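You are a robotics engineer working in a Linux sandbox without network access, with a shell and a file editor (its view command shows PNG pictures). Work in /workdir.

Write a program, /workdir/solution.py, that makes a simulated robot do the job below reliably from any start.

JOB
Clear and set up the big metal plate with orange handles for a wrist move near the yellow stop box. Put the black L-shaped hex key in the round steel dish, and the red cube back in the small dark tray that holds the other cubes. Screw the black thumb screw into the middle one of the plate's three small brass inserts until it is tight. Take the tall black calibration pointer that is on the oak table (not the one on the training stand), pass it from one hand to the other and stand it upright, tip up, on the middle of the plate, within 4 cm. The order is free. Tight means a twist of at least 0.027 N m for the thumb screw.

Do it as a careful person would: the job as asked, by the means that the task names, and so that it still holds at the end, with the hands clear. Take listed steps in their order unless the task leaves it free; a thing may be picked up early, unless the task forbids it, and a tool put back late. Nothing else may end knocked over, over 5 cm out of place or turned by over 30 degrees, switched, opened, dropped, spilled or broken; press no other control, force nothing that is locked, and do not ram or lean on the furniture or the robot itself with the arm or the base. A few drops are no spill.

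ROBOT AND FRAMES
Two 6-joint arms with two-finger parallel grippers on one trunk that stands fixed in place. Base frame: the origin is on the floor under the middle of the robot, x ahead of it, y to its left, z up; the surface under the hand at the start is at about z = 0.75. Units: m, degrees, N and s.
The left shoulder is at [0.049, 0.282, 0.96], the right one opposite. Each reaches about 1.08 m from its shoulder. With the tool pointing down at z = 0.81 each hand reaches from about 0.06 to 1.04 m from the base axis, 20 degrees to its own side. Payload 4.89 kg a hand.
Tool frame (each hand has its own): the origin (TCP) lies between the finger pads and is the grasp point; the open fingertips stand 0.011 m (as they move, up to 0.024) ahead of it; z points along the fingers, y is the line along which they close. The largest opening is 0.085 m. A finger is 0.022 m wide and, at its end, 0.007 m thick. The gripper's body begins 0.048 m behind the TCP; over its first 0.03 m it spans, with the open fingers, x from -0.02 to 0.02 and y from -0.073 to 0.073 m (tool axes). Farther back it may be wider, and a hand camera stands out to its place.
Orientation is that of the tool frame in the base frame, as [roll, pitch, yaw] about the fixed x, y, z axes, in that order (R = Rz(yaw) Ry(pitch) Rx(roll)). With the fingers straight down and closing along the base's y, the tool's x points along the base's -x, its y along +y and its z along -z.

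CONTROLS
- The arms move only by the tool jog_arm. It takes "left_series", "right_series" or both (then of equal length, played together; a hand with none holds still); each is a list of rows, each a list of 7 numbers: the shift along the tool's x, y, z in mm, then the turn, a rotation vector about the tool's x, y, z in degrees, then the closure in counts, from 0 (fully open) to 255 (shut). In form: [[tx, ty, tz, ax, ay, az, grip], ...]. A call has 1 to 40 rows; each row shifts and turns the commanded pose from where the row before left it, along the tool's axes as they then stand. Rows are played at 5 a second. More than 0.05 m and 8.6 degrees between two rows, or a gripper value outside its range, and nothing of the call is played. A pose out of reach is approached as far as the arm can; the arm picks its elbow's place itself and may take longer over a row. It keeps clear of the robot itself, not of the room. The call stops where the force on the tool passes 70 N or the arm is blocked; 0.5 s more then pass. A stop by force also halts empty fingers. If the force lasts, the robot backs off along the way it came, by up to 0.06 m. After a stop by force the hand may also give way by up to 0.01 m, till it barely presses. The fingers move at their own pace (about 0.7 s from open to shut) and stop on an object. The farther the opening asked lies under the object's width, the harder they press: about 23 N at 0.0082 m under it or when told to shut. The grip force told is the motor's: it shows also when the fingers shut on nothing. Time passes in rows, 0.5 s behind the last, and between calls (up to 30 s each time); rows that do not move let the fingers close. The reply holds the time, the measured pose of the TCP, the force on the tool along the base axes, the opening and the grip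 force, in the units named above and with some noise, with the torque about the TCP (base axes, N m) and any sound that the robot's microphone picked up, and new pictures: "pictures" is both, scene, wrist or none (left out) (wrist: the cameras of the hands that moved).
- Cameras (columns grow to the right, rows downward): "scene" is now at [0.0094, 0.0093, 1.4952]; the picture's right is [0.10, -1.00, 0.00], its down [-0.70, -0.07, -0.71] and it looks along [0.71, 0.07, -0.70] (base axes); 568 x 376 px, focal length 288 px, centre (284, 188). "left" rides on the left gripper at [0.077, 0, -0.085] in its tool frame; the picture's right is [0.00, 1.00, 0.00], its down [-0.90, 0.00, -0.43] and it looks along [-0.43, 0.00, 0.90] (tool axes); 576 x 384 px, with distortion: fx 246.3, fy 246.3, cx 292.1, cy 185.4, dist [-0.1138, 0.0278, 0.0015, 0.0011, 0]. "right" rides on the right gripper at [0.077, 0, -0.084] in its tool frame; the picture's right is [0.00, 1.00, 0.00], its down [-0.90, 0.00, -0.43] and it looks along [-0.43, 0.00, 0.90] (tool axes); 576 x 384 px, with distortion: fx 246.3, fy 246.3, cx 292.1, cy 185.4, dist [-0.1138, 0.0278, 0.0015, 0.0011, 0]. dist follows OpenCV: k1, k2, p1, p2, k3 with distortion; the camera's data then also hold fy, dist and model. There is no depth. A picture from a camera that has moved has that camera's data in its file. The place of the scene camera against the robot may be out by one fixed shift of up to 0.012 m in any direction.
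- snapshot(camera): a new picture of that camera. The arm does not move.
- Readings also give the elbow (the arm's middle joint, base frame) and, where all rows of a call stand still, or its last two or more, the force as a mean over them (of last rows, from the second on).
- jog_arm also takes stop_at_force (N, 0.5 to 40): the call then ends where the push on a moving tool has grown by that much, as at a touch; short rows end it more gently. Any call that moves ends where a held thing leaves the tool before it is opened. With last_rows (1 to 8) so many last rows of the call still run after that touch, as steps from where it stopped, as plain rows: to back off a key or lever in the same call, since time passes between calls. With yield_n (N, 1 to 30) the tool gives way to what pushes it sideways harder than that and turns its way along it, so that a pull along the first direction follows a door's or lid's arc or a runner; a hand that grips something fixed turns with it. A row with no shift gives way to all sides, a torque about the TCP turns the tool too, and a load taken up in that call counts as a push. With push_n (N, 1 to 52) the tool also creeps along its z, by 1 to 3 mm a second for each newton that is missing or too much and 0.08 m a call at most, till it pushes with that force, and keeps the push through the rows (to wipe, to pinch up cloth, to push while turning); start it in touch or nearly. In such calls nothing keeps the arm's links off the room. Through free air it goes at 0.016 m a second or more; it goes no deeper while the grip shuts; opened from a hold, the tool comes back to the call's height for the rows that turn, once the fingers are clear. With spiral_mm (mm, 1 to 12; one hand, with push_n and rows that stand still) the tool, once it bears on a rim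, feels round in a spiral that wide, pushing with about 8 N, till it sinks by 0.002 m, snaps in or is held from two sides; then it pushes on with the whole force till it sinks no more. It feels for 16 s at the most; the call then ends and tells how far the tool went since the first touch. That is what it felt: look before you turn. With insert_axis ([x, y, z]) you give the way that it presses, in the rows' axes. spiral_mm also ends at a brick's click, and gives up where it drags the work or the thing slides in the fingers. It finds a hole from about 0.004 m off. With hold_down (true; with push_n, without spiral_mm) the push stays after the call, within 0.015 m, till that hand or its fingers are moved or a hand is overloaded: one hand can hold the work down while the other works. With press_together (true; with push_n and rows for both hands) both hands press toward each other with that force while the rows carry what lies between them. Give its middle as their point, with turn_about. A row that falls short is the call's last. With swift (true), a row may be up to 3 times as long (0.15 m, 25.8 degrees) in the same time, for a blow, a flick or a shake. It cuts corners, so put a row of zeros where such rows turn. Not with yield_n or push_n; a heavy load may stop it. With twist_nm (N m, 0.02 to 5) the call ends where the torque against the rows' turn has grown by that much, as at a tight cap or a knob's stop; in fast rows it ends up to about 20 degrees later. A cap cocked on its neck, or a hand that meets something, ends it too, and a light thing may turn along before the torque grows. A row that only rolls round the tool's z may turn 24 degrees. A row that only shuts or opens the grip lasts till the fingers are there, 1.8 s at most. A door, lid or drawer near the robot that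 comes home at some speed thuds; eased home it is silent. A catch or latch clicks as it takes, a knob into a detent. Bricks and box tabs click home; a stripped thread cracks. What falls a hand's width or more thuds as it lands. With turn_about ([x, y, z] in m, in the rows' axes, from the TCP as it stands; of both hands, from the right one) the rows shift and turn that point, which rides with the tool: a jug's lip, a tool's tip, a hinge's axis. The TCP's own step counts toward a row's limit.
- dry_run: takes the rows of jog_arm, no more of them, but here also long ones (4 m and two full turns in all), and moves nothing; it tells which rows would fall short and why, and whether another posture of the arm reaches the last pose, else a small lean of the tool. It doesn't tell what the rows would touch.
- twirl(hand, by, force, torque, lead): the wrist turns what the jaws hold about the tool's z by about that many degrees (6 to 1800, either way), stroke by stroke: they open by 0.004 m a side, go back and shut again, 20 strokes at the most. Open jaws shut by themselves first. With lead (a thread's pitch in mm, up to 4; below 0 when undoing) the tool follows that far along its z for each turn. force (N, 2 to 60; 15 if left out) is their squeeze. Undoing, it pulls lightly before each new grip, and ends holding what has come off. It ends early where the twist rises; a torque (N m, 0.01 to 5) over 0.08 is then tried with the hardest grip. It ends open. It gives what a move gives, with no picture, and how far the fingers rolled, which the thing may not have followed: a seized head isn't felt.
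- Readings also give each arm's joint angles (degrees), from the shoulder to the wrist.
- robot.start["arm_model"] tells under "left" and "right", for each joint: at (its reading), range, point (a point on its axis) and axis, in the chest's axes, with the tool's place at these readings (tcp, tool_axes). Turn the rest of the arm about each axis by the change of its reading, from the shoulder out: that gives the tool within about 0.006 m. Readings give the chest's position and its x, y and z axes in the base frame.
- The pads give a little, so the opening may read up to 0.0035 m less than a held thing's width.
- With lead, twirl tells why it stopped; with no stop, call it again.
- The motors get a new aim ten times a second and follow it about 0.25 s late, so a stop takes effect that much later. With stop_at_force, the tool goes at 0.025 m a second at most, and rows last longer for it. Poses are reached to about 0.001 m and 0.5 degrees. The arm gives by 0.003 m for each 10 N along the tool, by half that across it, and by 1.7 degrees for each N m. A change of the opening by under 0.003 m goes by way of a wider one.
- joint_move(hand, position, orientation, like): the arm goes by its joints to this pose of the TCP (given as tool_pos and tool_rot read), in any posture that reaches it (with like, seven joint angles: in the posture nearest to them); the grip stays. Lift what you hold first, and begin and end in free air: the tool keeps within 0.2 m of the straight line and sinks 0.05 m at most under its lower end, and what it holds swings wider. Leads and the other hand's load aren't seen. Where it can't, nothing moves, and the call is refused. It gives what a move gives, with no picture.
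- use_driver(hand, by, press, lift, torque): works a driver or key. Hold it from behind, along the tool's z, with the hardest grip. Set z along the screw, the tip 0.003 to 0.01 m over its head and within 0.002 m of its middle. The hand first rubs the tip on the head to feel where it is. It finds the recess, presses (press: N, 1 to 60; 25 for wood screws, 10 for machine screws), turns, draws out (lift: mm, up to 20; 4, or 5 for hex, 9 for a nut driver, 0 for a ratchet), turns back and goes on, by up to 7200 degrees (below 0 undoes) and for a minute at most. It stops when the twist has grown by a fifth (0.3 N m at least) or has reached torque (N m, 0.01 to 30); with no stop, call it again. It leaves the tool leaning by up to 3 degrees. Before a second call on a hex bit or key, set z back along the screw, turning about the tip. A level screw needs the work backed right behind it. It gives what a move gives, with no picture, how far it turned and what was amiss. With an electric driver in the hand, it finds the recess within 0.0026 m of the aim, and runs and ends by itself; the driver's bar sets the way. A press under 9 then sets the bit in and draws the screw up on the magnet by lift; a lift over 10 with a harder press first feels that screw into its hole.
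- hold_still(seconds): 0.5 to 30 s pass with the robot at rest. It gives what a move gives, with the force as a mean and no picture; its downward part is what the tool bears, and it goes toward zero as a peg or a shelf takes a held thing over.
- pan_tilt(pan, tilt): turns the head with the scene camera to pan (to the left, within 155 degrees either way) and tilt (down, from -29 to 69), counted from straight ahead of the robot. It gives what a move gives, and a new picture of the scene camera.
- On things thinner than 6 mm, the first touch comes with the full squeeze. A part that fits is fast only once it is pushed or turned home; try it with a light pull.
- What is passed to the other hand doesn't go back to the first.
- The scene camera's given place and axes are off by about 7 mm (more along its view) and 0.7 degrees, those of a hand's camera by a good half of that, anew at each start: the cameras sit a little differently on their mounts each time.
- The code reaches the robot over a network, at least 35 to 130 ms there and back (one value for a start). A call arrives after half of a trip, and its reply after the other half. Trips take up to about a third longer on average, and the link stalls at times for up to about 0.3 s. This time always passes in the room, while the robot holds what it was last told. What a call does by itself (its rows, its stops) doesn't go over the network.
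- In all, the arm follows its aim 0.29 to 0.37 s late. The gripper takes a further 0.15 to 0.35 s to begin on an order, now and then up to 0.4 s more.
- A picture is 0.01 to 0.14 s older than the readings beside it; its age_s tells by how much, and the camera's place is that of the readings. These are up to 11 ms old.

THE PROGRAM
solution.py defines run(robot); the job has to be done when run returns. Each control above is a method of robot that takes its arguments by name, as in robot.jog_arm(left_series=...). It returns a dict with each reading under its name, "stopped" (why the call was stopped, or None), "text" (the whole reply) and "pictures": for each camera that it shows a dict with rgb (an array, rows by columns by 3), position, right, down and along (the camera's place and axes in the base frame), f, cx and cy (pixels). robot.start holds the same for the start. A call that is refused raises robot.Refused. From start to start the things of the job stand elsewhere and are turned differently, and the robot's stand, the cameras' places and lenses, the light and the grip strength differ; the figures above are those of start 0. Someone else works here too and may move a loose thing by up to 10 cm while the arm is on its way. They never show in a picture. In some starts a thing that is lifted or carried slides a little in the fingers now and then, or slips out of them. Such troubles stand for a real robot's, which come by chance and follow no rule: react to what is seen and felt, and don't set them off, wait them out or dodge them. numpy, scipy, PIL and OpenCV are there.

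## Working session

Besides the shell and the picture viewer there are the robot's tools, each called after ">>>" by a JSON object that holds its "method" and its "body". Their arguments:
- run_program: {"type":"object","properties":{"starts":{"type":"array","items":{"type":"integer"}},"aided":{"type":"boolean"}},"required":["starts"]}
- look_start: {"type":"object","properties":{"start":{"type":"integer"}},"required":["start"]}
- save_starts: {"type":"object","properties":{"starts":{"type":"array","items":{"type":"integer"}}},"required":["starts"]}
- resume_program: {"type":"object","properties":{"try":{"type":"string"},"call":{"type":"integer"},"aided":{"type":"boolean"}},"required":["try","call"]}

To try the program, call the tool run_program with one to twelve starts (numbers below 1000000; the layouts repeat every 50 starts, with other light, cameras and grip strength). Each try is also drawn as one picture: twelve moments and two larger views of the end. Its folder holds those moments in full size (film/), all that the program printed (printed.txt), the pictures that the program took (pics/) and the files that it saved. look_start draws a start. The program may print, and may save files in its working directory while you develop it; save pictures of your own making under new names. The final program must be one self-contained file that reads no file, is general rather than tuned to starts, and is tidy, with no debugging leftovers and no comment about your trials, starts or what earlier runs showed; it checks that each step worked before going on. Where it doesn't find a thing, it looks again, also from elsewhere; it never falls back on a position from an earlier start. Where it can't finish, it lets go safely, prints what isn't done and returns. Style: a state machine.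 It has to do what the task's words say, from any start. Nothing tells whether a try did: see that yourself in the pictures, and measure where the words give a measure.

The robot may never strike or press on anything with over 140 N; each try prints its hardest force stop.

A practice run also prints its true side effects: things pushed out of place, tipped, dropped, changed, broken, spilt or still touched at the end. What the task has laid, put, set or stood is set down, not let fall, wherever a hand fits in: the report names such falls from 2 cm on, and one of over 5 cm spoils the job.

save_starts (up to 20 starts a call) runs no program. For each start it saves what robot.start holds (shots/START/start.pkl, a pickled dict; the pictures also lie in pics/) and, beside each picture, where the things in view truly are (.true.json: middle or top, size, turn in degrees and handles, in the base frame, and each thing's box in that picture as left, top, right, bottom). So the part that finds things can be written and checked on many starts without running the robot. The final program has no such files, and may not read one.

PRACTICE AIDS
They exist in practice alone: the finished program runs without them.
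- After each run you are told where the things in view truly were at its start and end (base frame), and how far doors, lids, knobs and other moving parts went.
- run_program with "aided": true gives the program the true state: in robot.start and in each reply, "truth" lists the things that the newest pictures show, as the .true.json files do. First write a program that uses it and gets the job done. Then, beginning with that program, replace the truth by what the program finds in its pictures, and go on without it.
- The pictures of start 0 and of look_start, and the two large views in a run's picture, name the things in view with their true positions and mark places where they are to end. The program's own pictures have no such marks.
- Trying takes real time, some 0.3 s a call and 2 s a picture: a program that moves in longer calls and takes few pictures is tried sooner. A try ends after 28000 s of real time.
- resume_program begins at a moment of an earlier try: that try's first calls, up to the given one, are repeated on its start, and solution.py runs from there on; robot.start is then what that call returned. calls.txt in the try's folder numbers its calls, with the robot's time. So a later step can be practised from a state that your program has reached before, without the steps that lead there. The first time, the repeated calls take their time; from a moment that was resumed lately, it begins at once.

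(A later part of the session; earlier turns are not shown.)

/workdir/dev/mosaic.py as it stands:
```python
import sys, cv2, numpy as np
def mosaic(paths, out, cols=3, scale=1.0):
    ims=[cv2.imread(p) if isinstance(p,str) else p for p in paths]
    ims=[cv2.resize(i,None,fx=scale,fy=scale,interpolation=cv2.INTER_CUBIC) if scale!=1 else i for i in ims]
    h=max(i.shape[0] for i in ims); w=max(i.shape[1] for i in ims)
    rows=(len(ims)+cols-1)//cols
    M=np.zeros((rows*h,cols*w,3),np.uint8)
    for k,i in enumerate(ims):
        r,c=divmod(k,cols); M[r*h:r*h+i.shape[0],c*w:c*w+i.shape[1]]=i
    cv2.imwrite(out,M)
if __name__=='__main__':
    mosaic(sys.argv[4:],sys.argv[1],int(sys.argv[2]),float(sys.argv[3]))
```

View /workdir/dev/m.png

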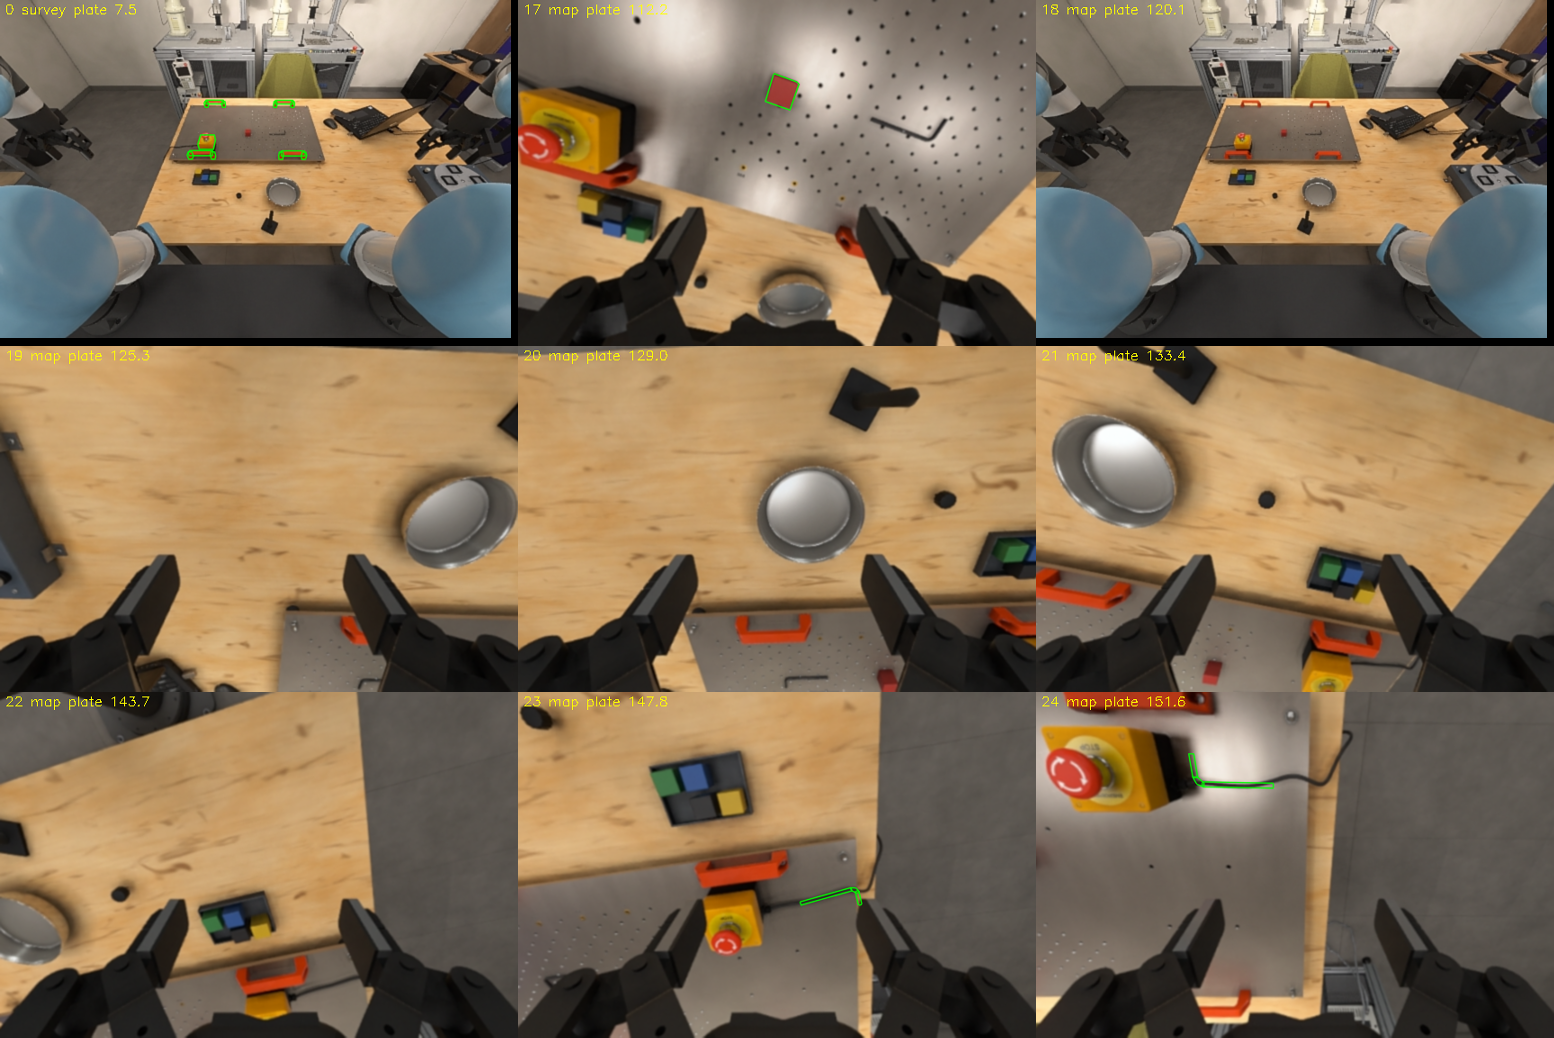

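```bash
cd /workdir; grep -v "jog_arm" runs/011_start0/log.txt | cut -c1-150 | sed -n 6,140p
```

```text
   81.7 STATE MAP plate
   81.7   spot tray OK 0.86 at [0.5597 0.2351 0.7576] yaw -180 upright err [-2.3  0.1 -0.4] cpu 0.4
   81.7   spot pointer OK 0.99 at [ 0.3758 -0.1654  0.8181] yaw 51 upright err [-5.2 -4.4  0.1] cpu 1.5
   81.7   spot dish OK 0.92 at [ 0.5066 -0.0481  0.7496] yaw 6 upright err [ -4.4  -3.1 -21.4] cpu 0.0
   81.7   spot red cube OK 0.94 at [0.85   0.0379 0.7966] yaw 90 upright err [ 0.  -2.1 -0.4] cpu 0.6
   81.7   spot thumb screw OK 0.99 at [0.4451 0.0683 0.7641] yaw -1 upright err [-4.9 -1.7  0.1] cpu 0.5
   81.7   spot hex key OK 0.80 at [ 0.8687 -0.1345  0.7841] yaw -91 upright err [-1.3 -4.5  0.1] cpu 1.4
   91.0   spot pointer OK 1.00 at [ 0.3813 -0.1604  0.8181] yaw 50 upright err [0.3 0.6 0.1] cpu 0.4
   94.7   spot dish OK 0.93 at [ 0.5117 -0.0448  0.7496] yaw -17 upright err [  0.7   0.2 -21.4] cpu 0.0
  104.5   spot tray OK 0.97 at [0.5617 0.2352 0.7576] yaw -180 upright err [-0.3  0.2 -0.4] cpu 0.1
  108.1   spot thumb screw OK 0.99 at [0.4499 0.0705 0.7641] yaw 2 upright err [-0.1  0.5  0.1] cpu 0.1
  113.7   spot red cube OK 0.90 at [0.8499 0.0403 0.7966] yaw 1 upright err [-0.1  0.3 -0.4] cpu 0.0
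  125.3   spot hex key OK 0.92 at [ 0.87   -0.1302  0.7841] yaw -90 upright err [ 0.  -0.2  0.1] cpu 0.6
  125.3 STATE CHOOSE hex key
  125.3 STATE FIND hex key
  130.0   spot dish OK 0.93 at [ 0.5105 -0.0442  0.7496] yaw -10 upright err [ -0.5   0.8 -21.4] cpu 0.0
  134.1   spot hex key OK 0.93 at [ 0.8697 -0.1299  0.7841] yaw -90 upright err [-0.3  0.1  0.1] cpu 0.6
  134.1 STATE PICK hex key
  141.5   track hex key OK 0.95 at [ 0.8701 -0.1306  0.7841] yaw -90 upright err [ 0.1 -0.6  0.1] cpu 0.0
  147.4   track hex key OK 0.95 at [ 0.8699 -0.13    0.7841] yaw -90 upright err [-0.1 -0.   0.1] cpu 0.0
  151.6   track hex key OK 0.91 at [ 0.87   -0.1298  0.7841] yaw -90 upright err [-0.   0.2  0.1] cpu 0.0
  166.6 STATE PLACE hex key
  172.0   track dish OK 0.90 at [ 0.5113 -0.0455  0.7496] yaw -18 upright err [  0.3  -0.5 -21.4] cpu 0.0
  180.0   track dish OK 0.88 at [ 0.5113 -0.0453  0.7496] yaw -22 upright err [  0.3  -0.3 -21.4] cpu 0.0
  185.4   lower -> 0.0005423877756699502
  189.9 STATE FIND hex key
  192.9   spot dish OK 0.92 at [ 0.5108 -0.0455  0.7496] yaw -18 upright err [ -0.2  -0.5 -21.4] cpu 0.0
  195.3   spot hex key OK 0.98 at [ 0.5095 -0.0473  0.7661] yaw -112 upright err [-0.5 -0.3  0.1] cpu 1.0
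  195.3 STATE CHOOSE hex key
  195.3 STATE FIND red cube
  206.0   spot tray OK 0.97 at [0.5614 0.2356 0.7576] yaw -180 upright err [-0.6  0.6 -0.4] cpu 0.2
  206.0   slots [(1.31, [-0.0215, -0.0405]), (0.57, [-0.0215, 0.0]), (0.02, [-0.0215, 0.0405]), (0.04, [0.0215, -0.0405]), (1.4, [0.0215, 0.0]), (0.67
  212.1   spot red cube OK 0.86 at [0.8501 0.0399 0.7966] yaw -1 upright err [ 0.1 -0.1 -0.4] cpu 0.0
  212.1 STATE PICK red cube
  217.5   track red cube OK 0.93 at [0.8507 0.04   0.7966] yaw -1 upright err [ 0.7  0.  -0.4] cpu 0.0
  223.5   track red cube OK 0.94 at [0.8509 0.0399 0.7966] yaw -0 upright err [ 0.9 -0.1 -0.4] cpu 0.0
  227.8   track red cube OK 0.94 at [0.851  0.04   0.7966] yaw -0 upright err [ 1.   0.  -0.4] cpu 0.0
  241.3     hold_still r 0 {'seconds': 2} [ 0.3802 -0.5192  1.1004 -0.2    -0.    ] w 0.0851 F [-0.7, -0.6, -0.6]   
  241.3 SETBACK pick the red cube slipped out of the left hand
  241.3 STATE RECOVER red cube
  242.7 STATE CHOOSE red cube
  242.7 STATE FIND red cube
  246.9   spot tray OK 0.98 at [0.5617 0.2351 0.7576] yaw -180 upright err [-0.3  0.1 -0.4] cpu 0.2
  246.9   slots [(1.32, [-0.0215, -0.0405]), (0.57, [-0.0215, 0.0]), (0.02, [-0.0215, 0.0405]), (0.04, [0.0215, -0.0405]), (1.41, [0.0215, 0.0]), (0.6
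  253.2   spot red cube OK 0.87 at [0.8525 0.0378 0.7966] yaw -6 upright err [ 0.5 -0.2 -0.4] cpu 0.1
  253.2 STATE PICK red cube
  258.8   track red cube OK 0.93 at [0.8526 0.038  0.7966] yaw -6 upright err [ 0.6  0.  -0.4] cpu 0.0
  264.8   track red cube OK 0.97 at [0.853  0.0377 0.7966] yaw -5 upright err [ 1.  -0.3 -0.4] cpu 0.0
  269.2   track red cube OK 0.96 at [0.8536 0.0379 0.7966] yaw -5 upright err [ 1.6 -0.1 -0.4] cpu 0.0
  279.4 STATE PLACE red cube
  284.2   track tray OK 0.73 at [0.5622 0.2356 0.7576] yaw -180 upright err [ 0.2  0.6 -0.4] cpu 0.0
  293.3   track tray OK 0.72 at [0.5623 0.2356 0.7576] yaw -180 upright err [ 0.3  0.6 -0.4] cpu 0.0
  300.1   lower -> 0.00803142763208542
  304.5 STATE FIND red cube
  307.7   spot tray OK 0.95 at [0.5616 0.2354 0.7576] yaw -0 upright err [-0.4  0.4 -0.4] cpu 0.1
  307.7   slots [(0.68, [-0.0215, -0.0405]), (1.4, [-0.0215, 0.0]), (0.04, [-0.0215, 0.0405]), (1.06, [0.0215, -0.0405]), (0.56, [0.0215, 0.0]), (1.31
  310.7   spot red cube OK 0.71 at [0.5811 0.1967 0.7676] yaw -4 upright err [ 0.1  1.7 -0.4] cpu 0.0
  310.7 STATE CHOOSE red cube
  310.7 STATE FIND pointer
  315.5   spot pointer OK 0.99 at [ 0.3806 -0.162   0.8181] yaw 50 upright err [-0.4 -1.   0.1] cpu 0.6
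  315.5 STATE PICK pointer
  326.5   track pointer OK 0.92 at [ 0.3808 -0.1611  0.8181] yaw 50 upright err [-0.2 -0.1  0.1] cpu 0.0
  332.5   track pointer OK 0.83 at [ 0.3812 -0.1611  0.8181] yaw 50 upright err [ 0.2 -0.1  0.1] cpu 0.0
  336.8   track pointer OK 0.60 at [ 0.3817 -0.1619  0.8181] yaw 50 upright err [ 0.7 -0.9  0.1] cpu 0.0
  348.4 STATE HAND_OVER pointer
  353.9 SETBACK hand_over the right hand fell short: out of reach
  353.9 STATE RECOVER pointer
  353.9 STATE HAND_OVER pointer
  381.4 SETBACK hand_over the right hand fell short: out of reach
  381.4 STATE RECOVER pointer
  383.2 STATE SET_ASIDE pointer
  396.2   lower -> 0.04367594459275359
  400.6 STATE FIND pointer
  404.0   spot pointer OK 0.98 at [ 0.3622 -0.0356  0.8181] yaw -249 upright err [0.2 1.4 0.1] cpu 0.6
  404.0 STATE PICK pointer
  412.8   track pointer OK 0.93 at [ 0.362  -0.0373  0.8181] yaw -249 upright err [-0.  -0.3  0.1] cpu 0.0
  418.8   track pointer OK 0.84 at [ 0.3618 -0.0365  0.8181] yaw -249 upright err [-0.2  0.5  0.1] cpu 0.0
  423.1   track pointer OK 0.55 at [ 0.3622 -0.0355  0.8181] yaw -249 upright err [0.2 1.5 0.1] cpu 0.0
  435.3 STATE HAND_OVER pointer
  470.6 STATE PLACE pointer
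  485.5   lower -> 0.0007290856667457879
  490.0 STATE FIND pointer
  492.8   spot pointer OK 0.96 at [0.9062 0.0382 0.8501] yaw 11 upright err [-0.8  0.2  0.1] cpu 0.3
  492.8 STATE CHOOSE pointer
  492.8 STATE FIND thumb screw
  500.5   spot thumb screw OK 0.99 at [0.4498 0.0703 0.7641] yaw -1 upright err [-0.2  0.3  0.1] cpu 0.1
  500.5 STATE PICK thumb screw
  511.1   track thumb screw OK 0.99 at [0.45   0.0698 0.7641] yaw -1 upright err [-0.  -0.2  0.1] cpu 0.0
  517.1   track thumb screw OK 0.97 at [0.4501 0.0697 0.7641] yaw 4 upright err [ 0.1 -0.3  0.1] cpu 0.0
  521.5   track thumb screw OK 0.95 at [0.4509 0.0694 0.7641] yaw 4 upright err [ 0.9 -0.6  0.1] cpu 0.0
  533.5 STATE SEAT thumb screw
  548.7   lower -> -6.807728247126832e-06
  552.9       TEXT ['t: 552.9', "left joints allow a turn about the tool's z of: [160.0, -190.0]", 'the left tool went since the first touch: [-0.0001
  564.6 STATE CHOOSE thumb screw
  564.6 STATE FIND hex key
  571.3   spot dish OK 0.98 at [ 0.5104 -0.0514  0.7496] yaw -5 upright err [ -0.6  -0.4 -21.4] cpu 0.0
  573.7   spot hex key OK 0.98 at [ 0.5065 -0.052   0.7661] yaw -117 upright err [-0.5 -1.   0.1] cpu 0.9
  573.7 STATE CHOOSE hex key
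  573.7 STATE FIND red cube
  578.5   spot tray OK 0.96 at [0.5621 0.2339 0.7576] yaw -180 upright err [ 0.1 -1.1 -0.4] cpu 0.1
  578.5   slots [(1.27, [-0.0215, -0.0405]), (0.55, [-0.0215, 0.0]), (1.05, [-0.0215, 0.0405]), (0.05, [0.0215, -0.0405]), (1.43, [0.0215, 0.0]), (0.6
  581.4   spot red cube OK 0.68 at [0.5807 0.1944 0.7676] yaw -3 upright err [-0.3 -0.6 -0.4] cpu 0.0
  581.4 STATE CHOOSE red cube
  581.4 STATE FIND pointer
  585.2   spot pointer OK 0.97 at [0.9073 0.0374 0.8501] yaw 11 upright err [ 0.3 -0.6  0.1] cpu 0.4
  585.2 STATE CHOOSE pointer
  585.2 STATE FINISH pointer
  590.6 END cpu 37.199062305
```

```bash
cd /workdir; awk '$1>=315 && $1<=490' runs/011_start0/log.txt | cut -c1-190 | sed 's/jog_arm//' ; awk '$1>=227 && $1<=242' runs/011_start0/log.txt | cut -c1-190
```

```text
  315.5      l 1  [ 0.3947 -0.118   1.0293 73.8    -0.    ] w 0.0853 F [-0.5, 0.0, -0.2]  pic#42 
  315.5   spot pointer OK 0.99 at [ 0.3806 -0.162   0.8181] yaw 50 upright err [-0.4 -1.   0.1] cpu 0.6
  315.5 STATE PICK pointer
  321.8      l 19  [0.3774 0.5187 1.0983 0.199  0.2   ] w 0.0853 F [0.1, -0.5, 0.5]   
  325.6      r 15  [  0.4246  -0.2396   0.852  -60.2    -55.2   ] w 0.04 F [-0.3, 0.2, -0.2]   
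  326.5      r 1  [  0.4247  -0.2397   0.8521 -60.2    -55.1   ] w 0.04 F [0.3, 0.2, 0.0]  pic#43 
  326.5   track pointer OK 0.92 at [ 0.3808 -0.1611  0.8181] yaw 50 upright err [-0.2 -0.1  0.1] cpu 0.0
  328.1      r 4  [  0.3996  -0.191    0.8165 -60.2    -55.1   ] w 0.04 F [0.2, -1.8, -0.7]   
  329.3      r 2  [  0.3996  -0.1933   0.8146 -60.282  -55.1   ] w 0.04 F [-0.3, -0.7, 0.1]   
  330.4      r 2  [  0.3986  -0.1922   0.8155 -60.2    -55.1   ] w 0.04 F [0.4, -0.5, -0.2]   
  331.6      r 2  [  0.3998  -0.1934   0.8153 -60.2    -55.1   ] w 0.04 F [0.0, -0.3, -0.7]   
  332.5      r 1  [  0.3998  -0.1934   0.8153 -60.2    -55.1   ] w 0.04 F [0.0, -0.1, 0.3]  pic#44 
  332.5   track pointer OK 0.83 at [ 0.3812 -0.1611  0.8181] yaw 50 upright err [ 0.2 -0.1  0.1] cpu 0.0
  335.9      r 13 {'stop_at_force': 3} [  0.3821  -0.163    0.7893 -59.6    -55.2   ] w 0.04 F [-0.4, 0.2, -0.2]   
  336.8      r 1  [  0.3821  -0.163    0.7894 -59.7    -55.2   ] w 0.04 F [0.2, 0.3, -0.1]  pic#45 
  336.8   track pointer OK 0.60 at [ 0.3817 -0.1619  0.8181] yaw 50 upright err [ 0.7 -0.9  0.1] cpu 0.0
  338.0      r 2  [  0.383   -0.1629   0.7894 -59.7    -55.2   ] w 0.04 F [-0.9, 0.9, -0.1]   
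  339.2      r 2  [  0.381   -0.1632   0.7894 -59.7    -55.2   ] w 0.04 F [-0.6, 0.3, 0.2]   
  340.3      r 2  [  0.3822  -0.1609   0.7893 -59.7    -55.2   ] w 0.04 F [0.2, 0.6, 0.3]   
  341.5      r 2  [  0.3813  -0.1627   0.7894 -59.7    -55.2   ] w 0.04 F [0.6, 0.2, 0.0]   
  342.8      r 1  [  0.3813  -0.1628   0.7894 -59.7    -55.2   ] w 0.0174 F [-0.9, 0.7, 0.4]   
  344.1      r 1  [  0.3813  -0.1628   0.7895 -59.6    -55.2   ] w 0.0146 F [0.0, 0.4, -0.3]   
  345.5      r 1  [  0.3813  -0.1628   0.7895 -59.6    -55.2   ] w 0.0146 F [0.2, -0.2, 0.0]   
  347.0      r 4  [  0.3816  -0.1627   0.8044 -59.7    -55.2   ] w 0.0146 F [-0.1, 0.7, -0.2]   
  348.4      r 3  [  0.3815  -0.1619   0.8447 -59.6    -55.2   ] w 0.0141 F [0.6, 0.2, 0.5]   
  348.4 STATE HAND_OVER pointer
  351.6      r 10  [  0.4816  -0.0804   0.8582 -90.1    -54.8   ] w 0.0141 F [-0.2, -0.3, 6.8]   
  352.7      r 2  [  0.4801  -0.0809   0.8578 -90.0277 -55.0007] w 0.0141 F [-2.0, -0.6, 21.4]   
  353.9      r 2  [  0.4802  -0.08     0.8558 -90.0933 -55.3015] w 0.0141 F [-2.8, 0.1, 30.0]   
  353.9 SETBACK hand_over the right hand fell short: out of reach
  353.9 STATE RECOVER pointer
  353.9 STATE HAND_OVER pointer
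  356.5      r 8  [  0.4798  -0.0808   0.8534 -69.9715 -55.2007] w 0.0141 F [-3.1, 0.0, 28.3]   
  357.6      r 2  [  0.4801  -0.08     0.853  -70.0534 -55.3004] w 0.0141 F [-2.7, 0.0, 28.6]   
  358.8      r 2  [  0.4804  -0.08     0.8526 -69.9354 -55.4002] w 0.0141 F [-0.2, 0.8, 24.9]   
  359.9      r 2  [  0.4808  -0.08     0.8525 -70.     -55.4   ] w 0.0141 F [-0.6, 0.6, 24.8]   
  364.4      l 17  [  0.4482   0.01     1.018  -69.5673  42.3   ] w 0.0404 F [0.6, 0.1, 0.1]   
  366.0      l 4  [  0.4652  -0.0357   0.9662 -69.7341  42.1002] w 0.0404 F [0.1, -0.4, 0.9]   
  367.1      l 2  [  0.464   -0.0356   0.9653 -69.7343  42.2002] w 0.0404 F [0.2, -0.1, -0.7]   
  368.3      l 2  [  0.464   -0.0356   0.9653 -69.7343  42.2002] w 0.0404 F [0.5, 1.0, 0.2]   
  369.4      l 2  [  0.4641  -0.0356   0.9653 -69.7343  42.2002] w 0.0404 F [-0.1, -0.4, -0.2]   
  373.4      l 16 {'stop_at_force': 4} [  0.4794  -0.0805   0.9143 -69.7341  42.1002] w 0.0404 F [0.3, -0.6, -0.1]   
  374.7      l 1  [  0.4793  -0.0805   0.9144 -69.7341  42.1002] w 0.0171 F [0.3, 0.5, 0.1]   
  376.5      l 1  [  0.4797  -0.0801   0.9144 -69.6     42.2   ] w 0.0138 F [1.9, 0.6, -0.5]   
  377.8      l 1  [  0.4799  -0.0807   0.9142 -69.6331  42.    ] w 0.0138 F [1.5, 2.3, 0.1]   
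  380.0      r 1  [  0.481   -0.0805   0.8495 -70.0525 -55.408 ] w 0.0408 F [-0.1, 0.0, 0.3]   
  381.4      r 3  [  0.4879  -0.1044   0.8619 -70.0463 -54.8026] w 0.0408 F [0.7, 0.2, 0.9]   
  381.4 SETBACK hand_over the right hand fell short: out of reach
  381.4 STATE RECOVER pointer
  383.2      r 5  [  0.5201  -0.1876   0.9341 -70.0819 -55.    ] w 0.0408 F [-0.3, 0.2, 1.4]   
  383.2 STATE SET_ASIDE pointer
  388.2      r 15  [ 0.3822 -0.5209  1.0993  0.1    -0.    ] w 0.0408 F [0.1, 0.6, -0.1]   
  391.0      l 10  [  0.3584  -0.0493   0.906  -89.967   42.1   ] w 0.0139 F [0.9, -0.1, -0.8]   
  392.1      l 2  [  0.3563  -0.0484   0.9069 -89.967   42.1   ] w 0.0139 F [0.0, -0.1, -0.1]   
  393.3      l 2  [  0.3562  -0.0483   0.9069 -89.967   42.1   ] w 0.0139 F [0.1, -0.8, -0.9]   
  394.4      l 2  [  0.3562  -0.0493   0.9059 -89.967   42.1   ] w 0.0139 F [0.0, 0.4, -2.0]   
  396.2      l 14 {'stop_at_force': 3} [  0.3565  -0.0493   0.8951 -89.9672  42.2   ] w 0.0139 F [0.6, -0.1, -0.4] STOP stopped in row 6 (left hand): the force on the tool changed by 
  396.2   lower -> 0.04367594459275359
  397.7      l 1  [  0.3565  -0.0493   0.8951 -89.9672  42.2   ] w 0.0405 F [0.2, 0.5, -0.7]   
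  399.1      l 3  [  0.3557  -0.0295   0.9177 -89.9672  42.2   ] w 0.0399 F [0.8, -0.5, 1.0]   
  400.6      l 4  [  0.3546   0.0243   0.9769 -89.9672  42.2   ] w 0.0399 F [0.4, -0.4, 0.6]   
  400.6 STATE FIND pointer
  403.1      l 8  [   0.3467   -0.0934    1.0711 -102.6998    0.1   ] w 0.085 F [-0.1, -0.3, 0.0]   
  404.0      l 1  [   0.3466   -0.0933    1.0712 -102.6997    0.2   ] w 0.085 F [-0.9, 0.1, -0.2]  pic#46 
  404.0   spot pointer OK 0.98 at [ 0.3622 -0.0356  0.8181] yaw -249 upright err [0.2 1.4 0.1] cpu 0.6
  404.0 STATE PICK pointer
  411.8      l 31  [   0.3596    0.0543    0.8524 -268.9362  -55.0002] w 0.0407 F [-0.3, 0.0, -0.9]   
  412.8      l 1  [   0.3595    0.0543    0.8525 -268.9362  -55.0002] w 0.0407 F [-0.4, 0.2, -0.3]  pic#47 
  412.8   track pointer OK 0.93 at [ 0.362  -0.0373  0.8181] yaw -249 upright err [-0.  -0.3  0.1] cpu 0.0
  414.4      l 4  [   0.3599    0.0011    0.8163 -268.9364  -54.9002] w 0.0407 F [-0.4, 0.2, -0.4]   
  415.5      l 2  [   0.3619   -0.001     0.815  -268.9362  -55.0002] w 0.0407 F [-0.6, 0.2, -0.1]   
  416.7      l 2  [   0.3609   -0.        0.815  -268.9362  -55.0002] w 0.0407 F [-0.7, 0.2, 0.8]   
  417.8      l 2  [   0.3619   -0.0009    0.8151 -268.9362  -55.0002] w 0.0407 F [-0.7, 0.0, -0.6]   
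  418.8      l 1  [   0.3619   -0.0009    0.8151 -268.9362  -55.0002] w 0.0407 F [0.0, -0.1, -0.1]  pic#48 
  418.8   track pointer OK 0.84 at [ 0.3618 -0.0365  0.8181] yaw -249 upright err [-0.2  0.5  0.1] cpu 0.0
  422.1      l 13 {'stop_at_force': 3} [   0.3619   -0.038     0.7885 -268.9364  -54.9002] w 0.0407 F [-0.1, 0.3, 0.3]   
  423.1      l 1  [   0.3619   -0.038     0.7885 -268.9362  -55.0002] w 0.0407 F [-0.2, 0.5, -0.3]  pic#49 
  423.1   track pointer OK 0.55 at [ 0.3622 -0.0355  0.8181] yaw -249 upright err [0.2 1.5 0.1] cpu 0.0
  424.3      l 2  [   0.363    -0.038     0.7889 -268.9362  -55.0002] w 0.0407 F [0.0, 0.3, 0.3]   
  425.4      l 2  [   0.3605   -0.0347    0.7896 -268.9362  -55.0002] w 0.0407 F [0.3, -0.4, 0.9]   
  426.6      l 2  [   0.3627   -0.0357    0.7897 -268.9362  -55.0002] w 0.0407 F [0.1, 0.0, -0.4]   
  427.7      l 2  [   0.3627   -0.0357    0.7897 -268.9362  -55.0002] w 0.0407 F [0.6, 0.2, -0.1]   
  429.2      l 1  [   0.3628   -0.0346    0.7899 -268.9362  -55.0002] w 0.0171 F [0.3, 0.1, 0.2]   
  431.2      l 1  [   0.3628   -0.0357    0.7897 -268.9362  -55.0002] w 0.0144 F [-0.3, -0.4, -0.1]   
  432.4      l 1  [   0.3628   -0.0356    0.7897 -268.9362  -55.0002] w 0.0144 F [-0.7, -0.3, -0.3]   
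  433.9      l 4  [   0.3629   -0.0354    0.8041 -268.9362  -55.0002] w 0.0144 F [-0.7, -0.2, -1.2]   
  435.3      l 3  [   0.364    -0.0352    0.8431 -268.9364  -54.9002] w 0.0144 F [0.6, -0.3, 0.1]   
  435.3 STATE HAND_OVER pointer
  437.4      l 5  [   0.3988   -0.0809    0.8807 -269.7     -55.    ] w 0.0144 F [0.5, 0.0, -0.8]   
  438.5      l 2  [   0.4007   -0.0796    0.8789 -269.7819  -55.    ] w 0.0144 F [-0.6, -0.4, -1.2]   
  439.6      l 2  [   0.4008   -0.0805    0.88   -269.7     -55.    ] w 0.0144 F [-0.7, -1.1, -0.2]   
  440.8      l 2  [   0.3996   -0.0797    0.8799 -269.7     -55.    ] w 0.0144 F [0.2, -0.3, -0.4]   
  447.6      r 28  [   0.4027   -0.1749    1.0433 -269.7669   42.    ] w 0.0408 F [0.1, 0.4, 0.2]   
  449.2      r 4  [   0.4018   -0.1276    0.9908 -269.7      42.    ] w 0.0408 F [-0.6, 0.3, 1.3]   
  450.3      r 2  [   0.4011   -0.128     0.9918 -269.7      42.    ] w 0.0408 F [-0.1, 0.5, -0.7]   
  451.5      r 2  [   0.3997   -0.1266    0.9918 -269.7      42.    ] w 0.0408 F [0.6, -0.4, 0.0]   
  452.6      r 2  [   0.3997   -0.1266    0.9918 -269.7      42.    ] w 0.0408 F [0.0, 0.0, -0.4]   
  456.6      r 16 {'stop_at_force': 4} [   0.3997   -0.079     0.9405 -269.7      42.    ] w 0.0408 F [0.5, 0.2, -0.3]   
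  457.9      r 1  [   0.3998   -0.079     0.9405 -269.7      42.    ] w 0.0167 F [-0.2, -0.3, -0.4]   
  459.5      r 1  [   0.3999   -0.079     0.9405 -269.7669   42.    ] w 0.0142 F [0.9, -0.6, -0.8]   
  460.8      r 1  [   0.3999   -0.079     0.9405 -269.5662   42.0002] w 0.0142 F [0.9, -0.4, 0.3]   
  462.2      l 1  [   0.3994   -0.0799    0.8799 -269.8543  -55.0004] w 0.0398 F [0.0, -0.4, 0.3]   
  463.5      l 3  [   0.3985   -0.0558    0.8961 -269.8543  -55.0004] w 0.0398 F [-0.1, -0.3, -0.3]   
  465.3      l 5  [   0.398     0.0361    0.9608 -269.8543  -55.0004] w 0.0398 F [0.0, -0.1, 0.3]   
  470.6      l 17  [ 0.379   0.5203  1.1017 -0.1    -0.    ] w 0.0398 F [0.2, 0.9, 0.0]   
  470.6 STATE PLACE pointer
  475.5      r 20  [ 0.9101  0.0395  0.9389 80.2    41.9   ] w 0.0142 F [0.0, -0.1, 0.3]   
  476.6      r 2  [ 0.9066  0.0397  0.9365 80.2    41.9   ] w 0.0142 F [-0.4, -0.3, 0.1]   
  477.8      r 2  [ 0.9076  0.0387  0.937  80.2    41.9   ] w 0.0142 F [-1.1, 0.0, 0.2]   
  478.9      r 2  [ 0.9076  0.0388  0.9371 80.2    41.9   ] w 0.0142 F [-0.6, 0.3, 0.8]   
  482.4      r 14 {'stop_at_force': 3} [ 0.9074  0.0393  0.9007 80.3    41.9   ] w 0.0142 F [0.0, -0.4, 0.6]   
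  485.5      r 15 {'stop_at_force': 3} [ 0.9067  0.0396  0.8831 80.2    42.    ] w 0.0142 F [0.4, 0.4, 0.6] STOP stopped in row 12 (right hand): the force on the tool changed by as mu
  485.5   lower -> 0.0007290856667457879
  487.1      r 1  [ 0.9067  0.0396  0.8831 80.2    42.    ] w 0.0405 F [0.8, -0.2, -0.1]   
  488.5      r 3  [ 0.9038  0.0198  0.9043 80.2    42.    ] w 0.0405 F [-0.4, -0.2, -0.4]   
  490.0      r 4  [ 0.8949 -0.0351  0.9659 80.2    42.    ] w 0.0405 F [-0.3, 0.4, -0.2]   
  490.0 STATE FIND pointer
  227.8     jog_arm l 1  [ 0.8511  0.0386  0.8226 -0.199  -0.3   ] w 0.0486 F [-0.3, 0.4, 0.3]  pic#32 
  227.8   track red cube OK 0.94 at [0.851  0.04   0.7966] yaw -0 upright err [ 1.   0.  -0.4] cpu 0.0
  229.1     jog_arm l 2  [ 0.8512  0.0397  0.8217 -0.199  -0.3   ] w 0.0486 F [-0.9, -0.4, -0.5]   
  230.2     jog_arm l 2  [ 0.8512  0.0397  0.8227 -0.199  -0.3   ] w 0.0486 F [0.9, 0.1, -0.1]   
  231.4     jog_arm l 2  [ 0.8512  0.0397  0.8227 -0.199  -0.3   ] w 0.0486 F [0.7, 0.1, -0.4]   
  232.5     jog_arm l 2  [ 0.8501  0.0405  0.8226 -0.199  -0.3   ] w 0.0486 F [0.0, 0.2, -0.6]   
  233.8     jog_arm l 1  [ 0.8503  0.0407  0.8236 -0.199  -0.3   ] w 0.0335 F [-0.1, 0.7, -1.1]   
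  235.0     jog_arm l 1  [ 0.8502  0.0407  0.8236 -0.199  -0.3   ] w 0.03 F [1.3, -1.0, -0.3]   
  236.3     jog_arm l 1  [ 0.8502  0.0407  0.8237 -0.199  -0.3   ] w 0.03 F [-0.6, 0.4, 0.2]   
  238.7     jog_arm l 4  [ 0.8507  0.0404  0.8379 -0.199  -0.3   ] w 0.0001 F [0.5, 0.2, 0.3] STOP stopped in row 4 (left hand): the held thing left the tool; the commanded pose is now the m
  241.3     hold_still r 0 {'seconds': 2} [ 0.3802 -0.5192  1.1004 -0.2    -0.    ] w 0.0851 F [-0.7, -0.6, -0.6]   
  241.3 SETBACK pick the red cube slipped out of the left hand
  241.3 STATE RECOVER red cube
```

View /workdir/runs/011_start0/film.png

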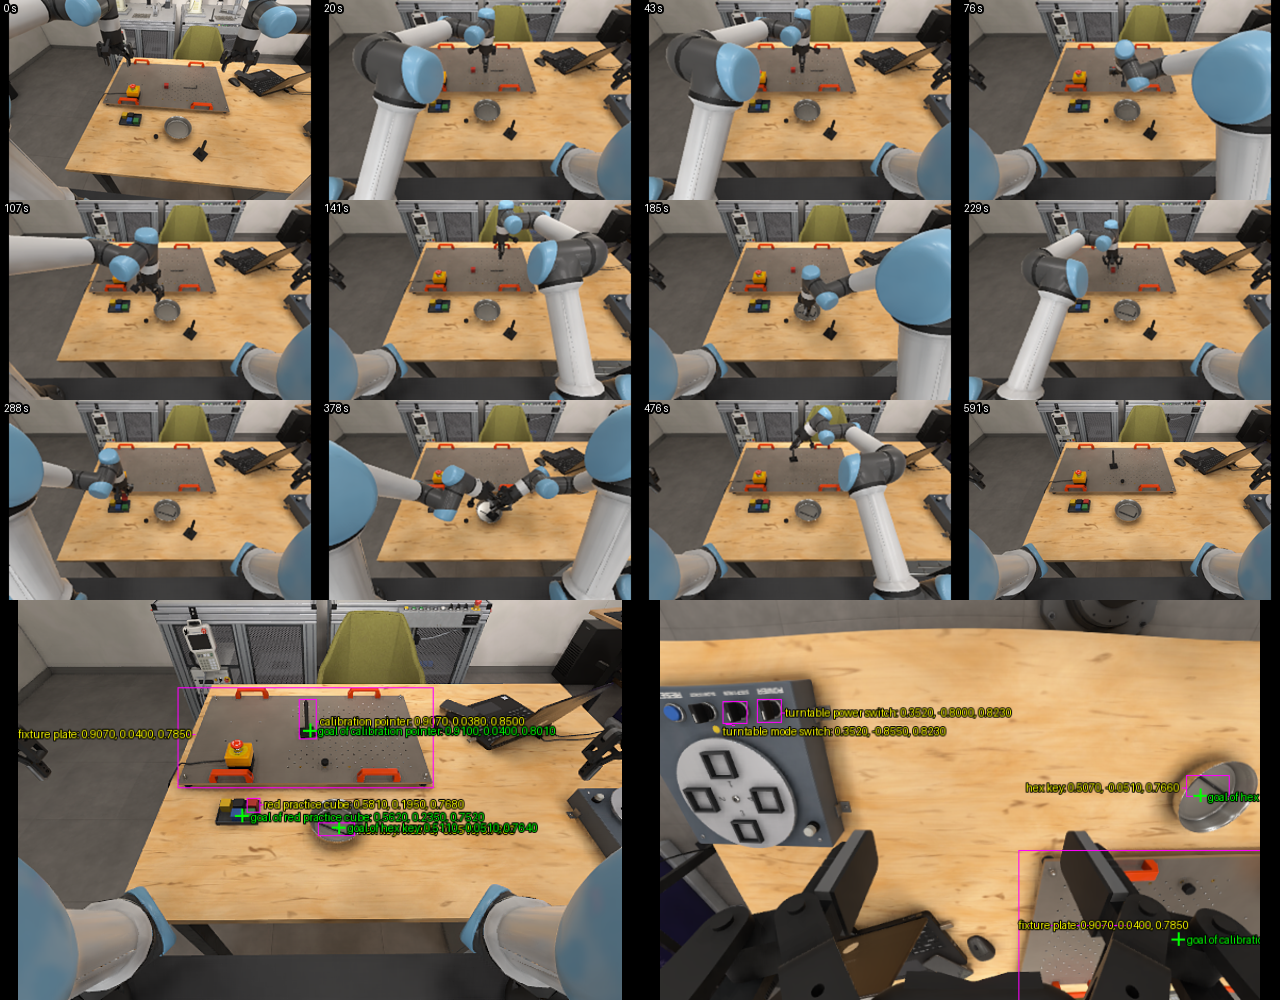

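```bash
cd /workdir/dev; python3 lv.py 011_start0 3 0.9 43 44 45 32 38 39 41 27 24; awk '$1>=270 && $1<=315' ../runs/011_start1/log.txt | cut -c1-170 | grep jog
```

```text
  270.3     jog_arm l 3  [ 0.8508  0.0411  0.8781  0.3    -0.    ] w 0.0301 F [0.2, 0.2, -0.3]   
  274.1     jog_arm l 15  [ 0.5817  0.1928  0.8495 -0.199   0.2   ] w 0.0301 F [0.5, -0.5, -0.1]   
  275.0     jog_arm l 1  [ 0.5816  0.1927  0.8495 -0.299   0.2   ] w 0.0301 F [-0.1, 0.3, 0.2]  pic#43 
  276.2     jog_arm l 2  [ 0.5816  0.1927  0.8495 -0.199   0.2   ] w 0.0301 F [0.0, 0.0, 0.5]   
  277.3     jog_arm l 2  [ 0.5837  0.1949  0.8496 -0.199   0.2   ] w 0.0301 F [-0.4, 0.0, -1.3]   
  278.4     jog_arm l 2  [ 0.5838  0.195   0.8486 -0.299   0.2   ] w 0.0301 F [0.0, -0.1, -0.7]   
  279.6     jog_arm l 2  [ 0.5838  0.195   0.8486 -0.199   0.2   ] w 0.0301 F [0.4, 0.0, -0.4]   
  283.1     jog_arm l 14 {'stop_at_force': 3} [ 0.5829  0.1952  0.8122 -0.299   0.2   ] w 0.0301 F [0.2, 0.1, -0.5]   
  284.0     jog_arm l 1  [ 0.5829  0.1952  0.8122 -0.299   0.2   ] w 0.0301 F [1.0, 0.3, -0.2]  pic#44 
  285.2     jog_arm l 2  [ 0.5829  0.1952  0.8122 -0.299   0.2   ] w 0.0301 F [-0.2, -0.5, 0.4]   
  286.4     jog_arm l 2  [ 0.5853  0.195   0.811  -0.299   0.2   ] w 0.0301 F [-0.1, 0.3, 0.1]   
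  287.5     jog_arm l 2  [ 0.5843  0.1951  0.8119 -0.299   0.2   ] w 0.0301 F [0.4, 0.2, 0.2]   
  288.6     jog_arm l 2  [ 0.5831  0.1941  0.8118 -0.199   0.2   ] w 0.0301 F [0.0, 0.7, -0.3]   
  289.9     jog_arm l 15 {'stop_at_force': 3} [ 0.5836  0.1944  0.8097 -0.1979  0.3   ] w 0.0301 F [-0.1, 0.0, 1.5] STOP stopped in row 4 (left hand): the force on the to
  291.3     jog_arm l 3  [ 0.5825  0.1939  0.8482 -0.699  -0.3   ] w 0.0301 F [-0.9, -0.4, -1.4]   
  293.2     jog_arm l 6  [  0.6048   0.2188   0.954  -20.5993  -0.2   ] w 0.0301 F [-0.4, -0.2, 0.0]   
  294.2     jog_arm l 1  [  0.6048   0.2187   0.9539 -20.5993  -0.2   ] w 0.0301 F [0.2, -0.2, 0.0]  pic#45 
  296.7     jog_arm l 7  [ 0.542   0.2726  0.85   -0.3998 -0.1   ] w 0.0301 F [0.0, 0.2, -0.1]   
  297.6     jog_arm l 1  [ 0.5421  0.2725  0.8501 -0.3998 -0.1   ] w 0.0301 F [-1.1, 0.5, -2.1]  pic#46 
  298.8     jog_arm l 2  [ 0.542   0.2725  0.8491 -0.3998 -0.1   ] w 0.0301 F [-0.1, -0.1, 0.0]   
  299.9     jog_arm l 2  [ 0.542   0.2753  0.8495 -0.3998 -0.1   ] w 0.0301 F [0.1, 0.7, -1.0]   
  301.1     jog_arm l 2  [ 0.5413  0.2744  0.8481 -0.3998 -0.1   ] w 0.0301 F [0.0, 0.3, -0.3]   
  302.2     jog_arm l 2  [ 0.5413  0.2745  0.8482 -0.3998 -0.1   ] w 0.0301 F [1.0, 1.0, 0.0]   
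  305.7     jog_arm l 14 {'stop_at_force': 3} [ 0.541   0.2743  0.8122 -0.3998 -0.1   ] w 0.0301 F [-0.4, 0.1, -0.4]   
  306.7     jog_arm l 1  [ 0.5409  0.2743  0.8122 -0.3998 -0.1   ] w 0.0301 F [-1.1, 0.2, -0.9]  pic#47 
  307.8     jog_arm l 2  [ 0.54    0.2744  0.8121 -0.3998 -0.1   ] w 0.0301 F [0.4, 0.7, -0.5]   
  308.9     jog_arm l 2  [ 0.541   0.2743  0.8121 -0.3998 -0.1   ] w 0.0301 F [-0.3, 0.0, -0.6]   
  310.1     jog_arm l 2  [ 0.543   0.2743  0.8119 -0.3998 -0.1   ] w 0.0301 F [0.6, -0.6, -0.2]   
  311.2     jog_arm l 2  [ 0.5411  0.2755  0.812  -0.3998 -0.1   ] w 0.0301 F [-0.2, -0.3, -0.2]   
  314.1     jog_arm l 15 {'stop_at_force': 3} [ 0.5416  0.2754  0.794  -0.4    -0.    ] w 0.0301 F [1.0, -0.7, -0.7] STOP stopped in row 12 (left hand): the force on the 
```

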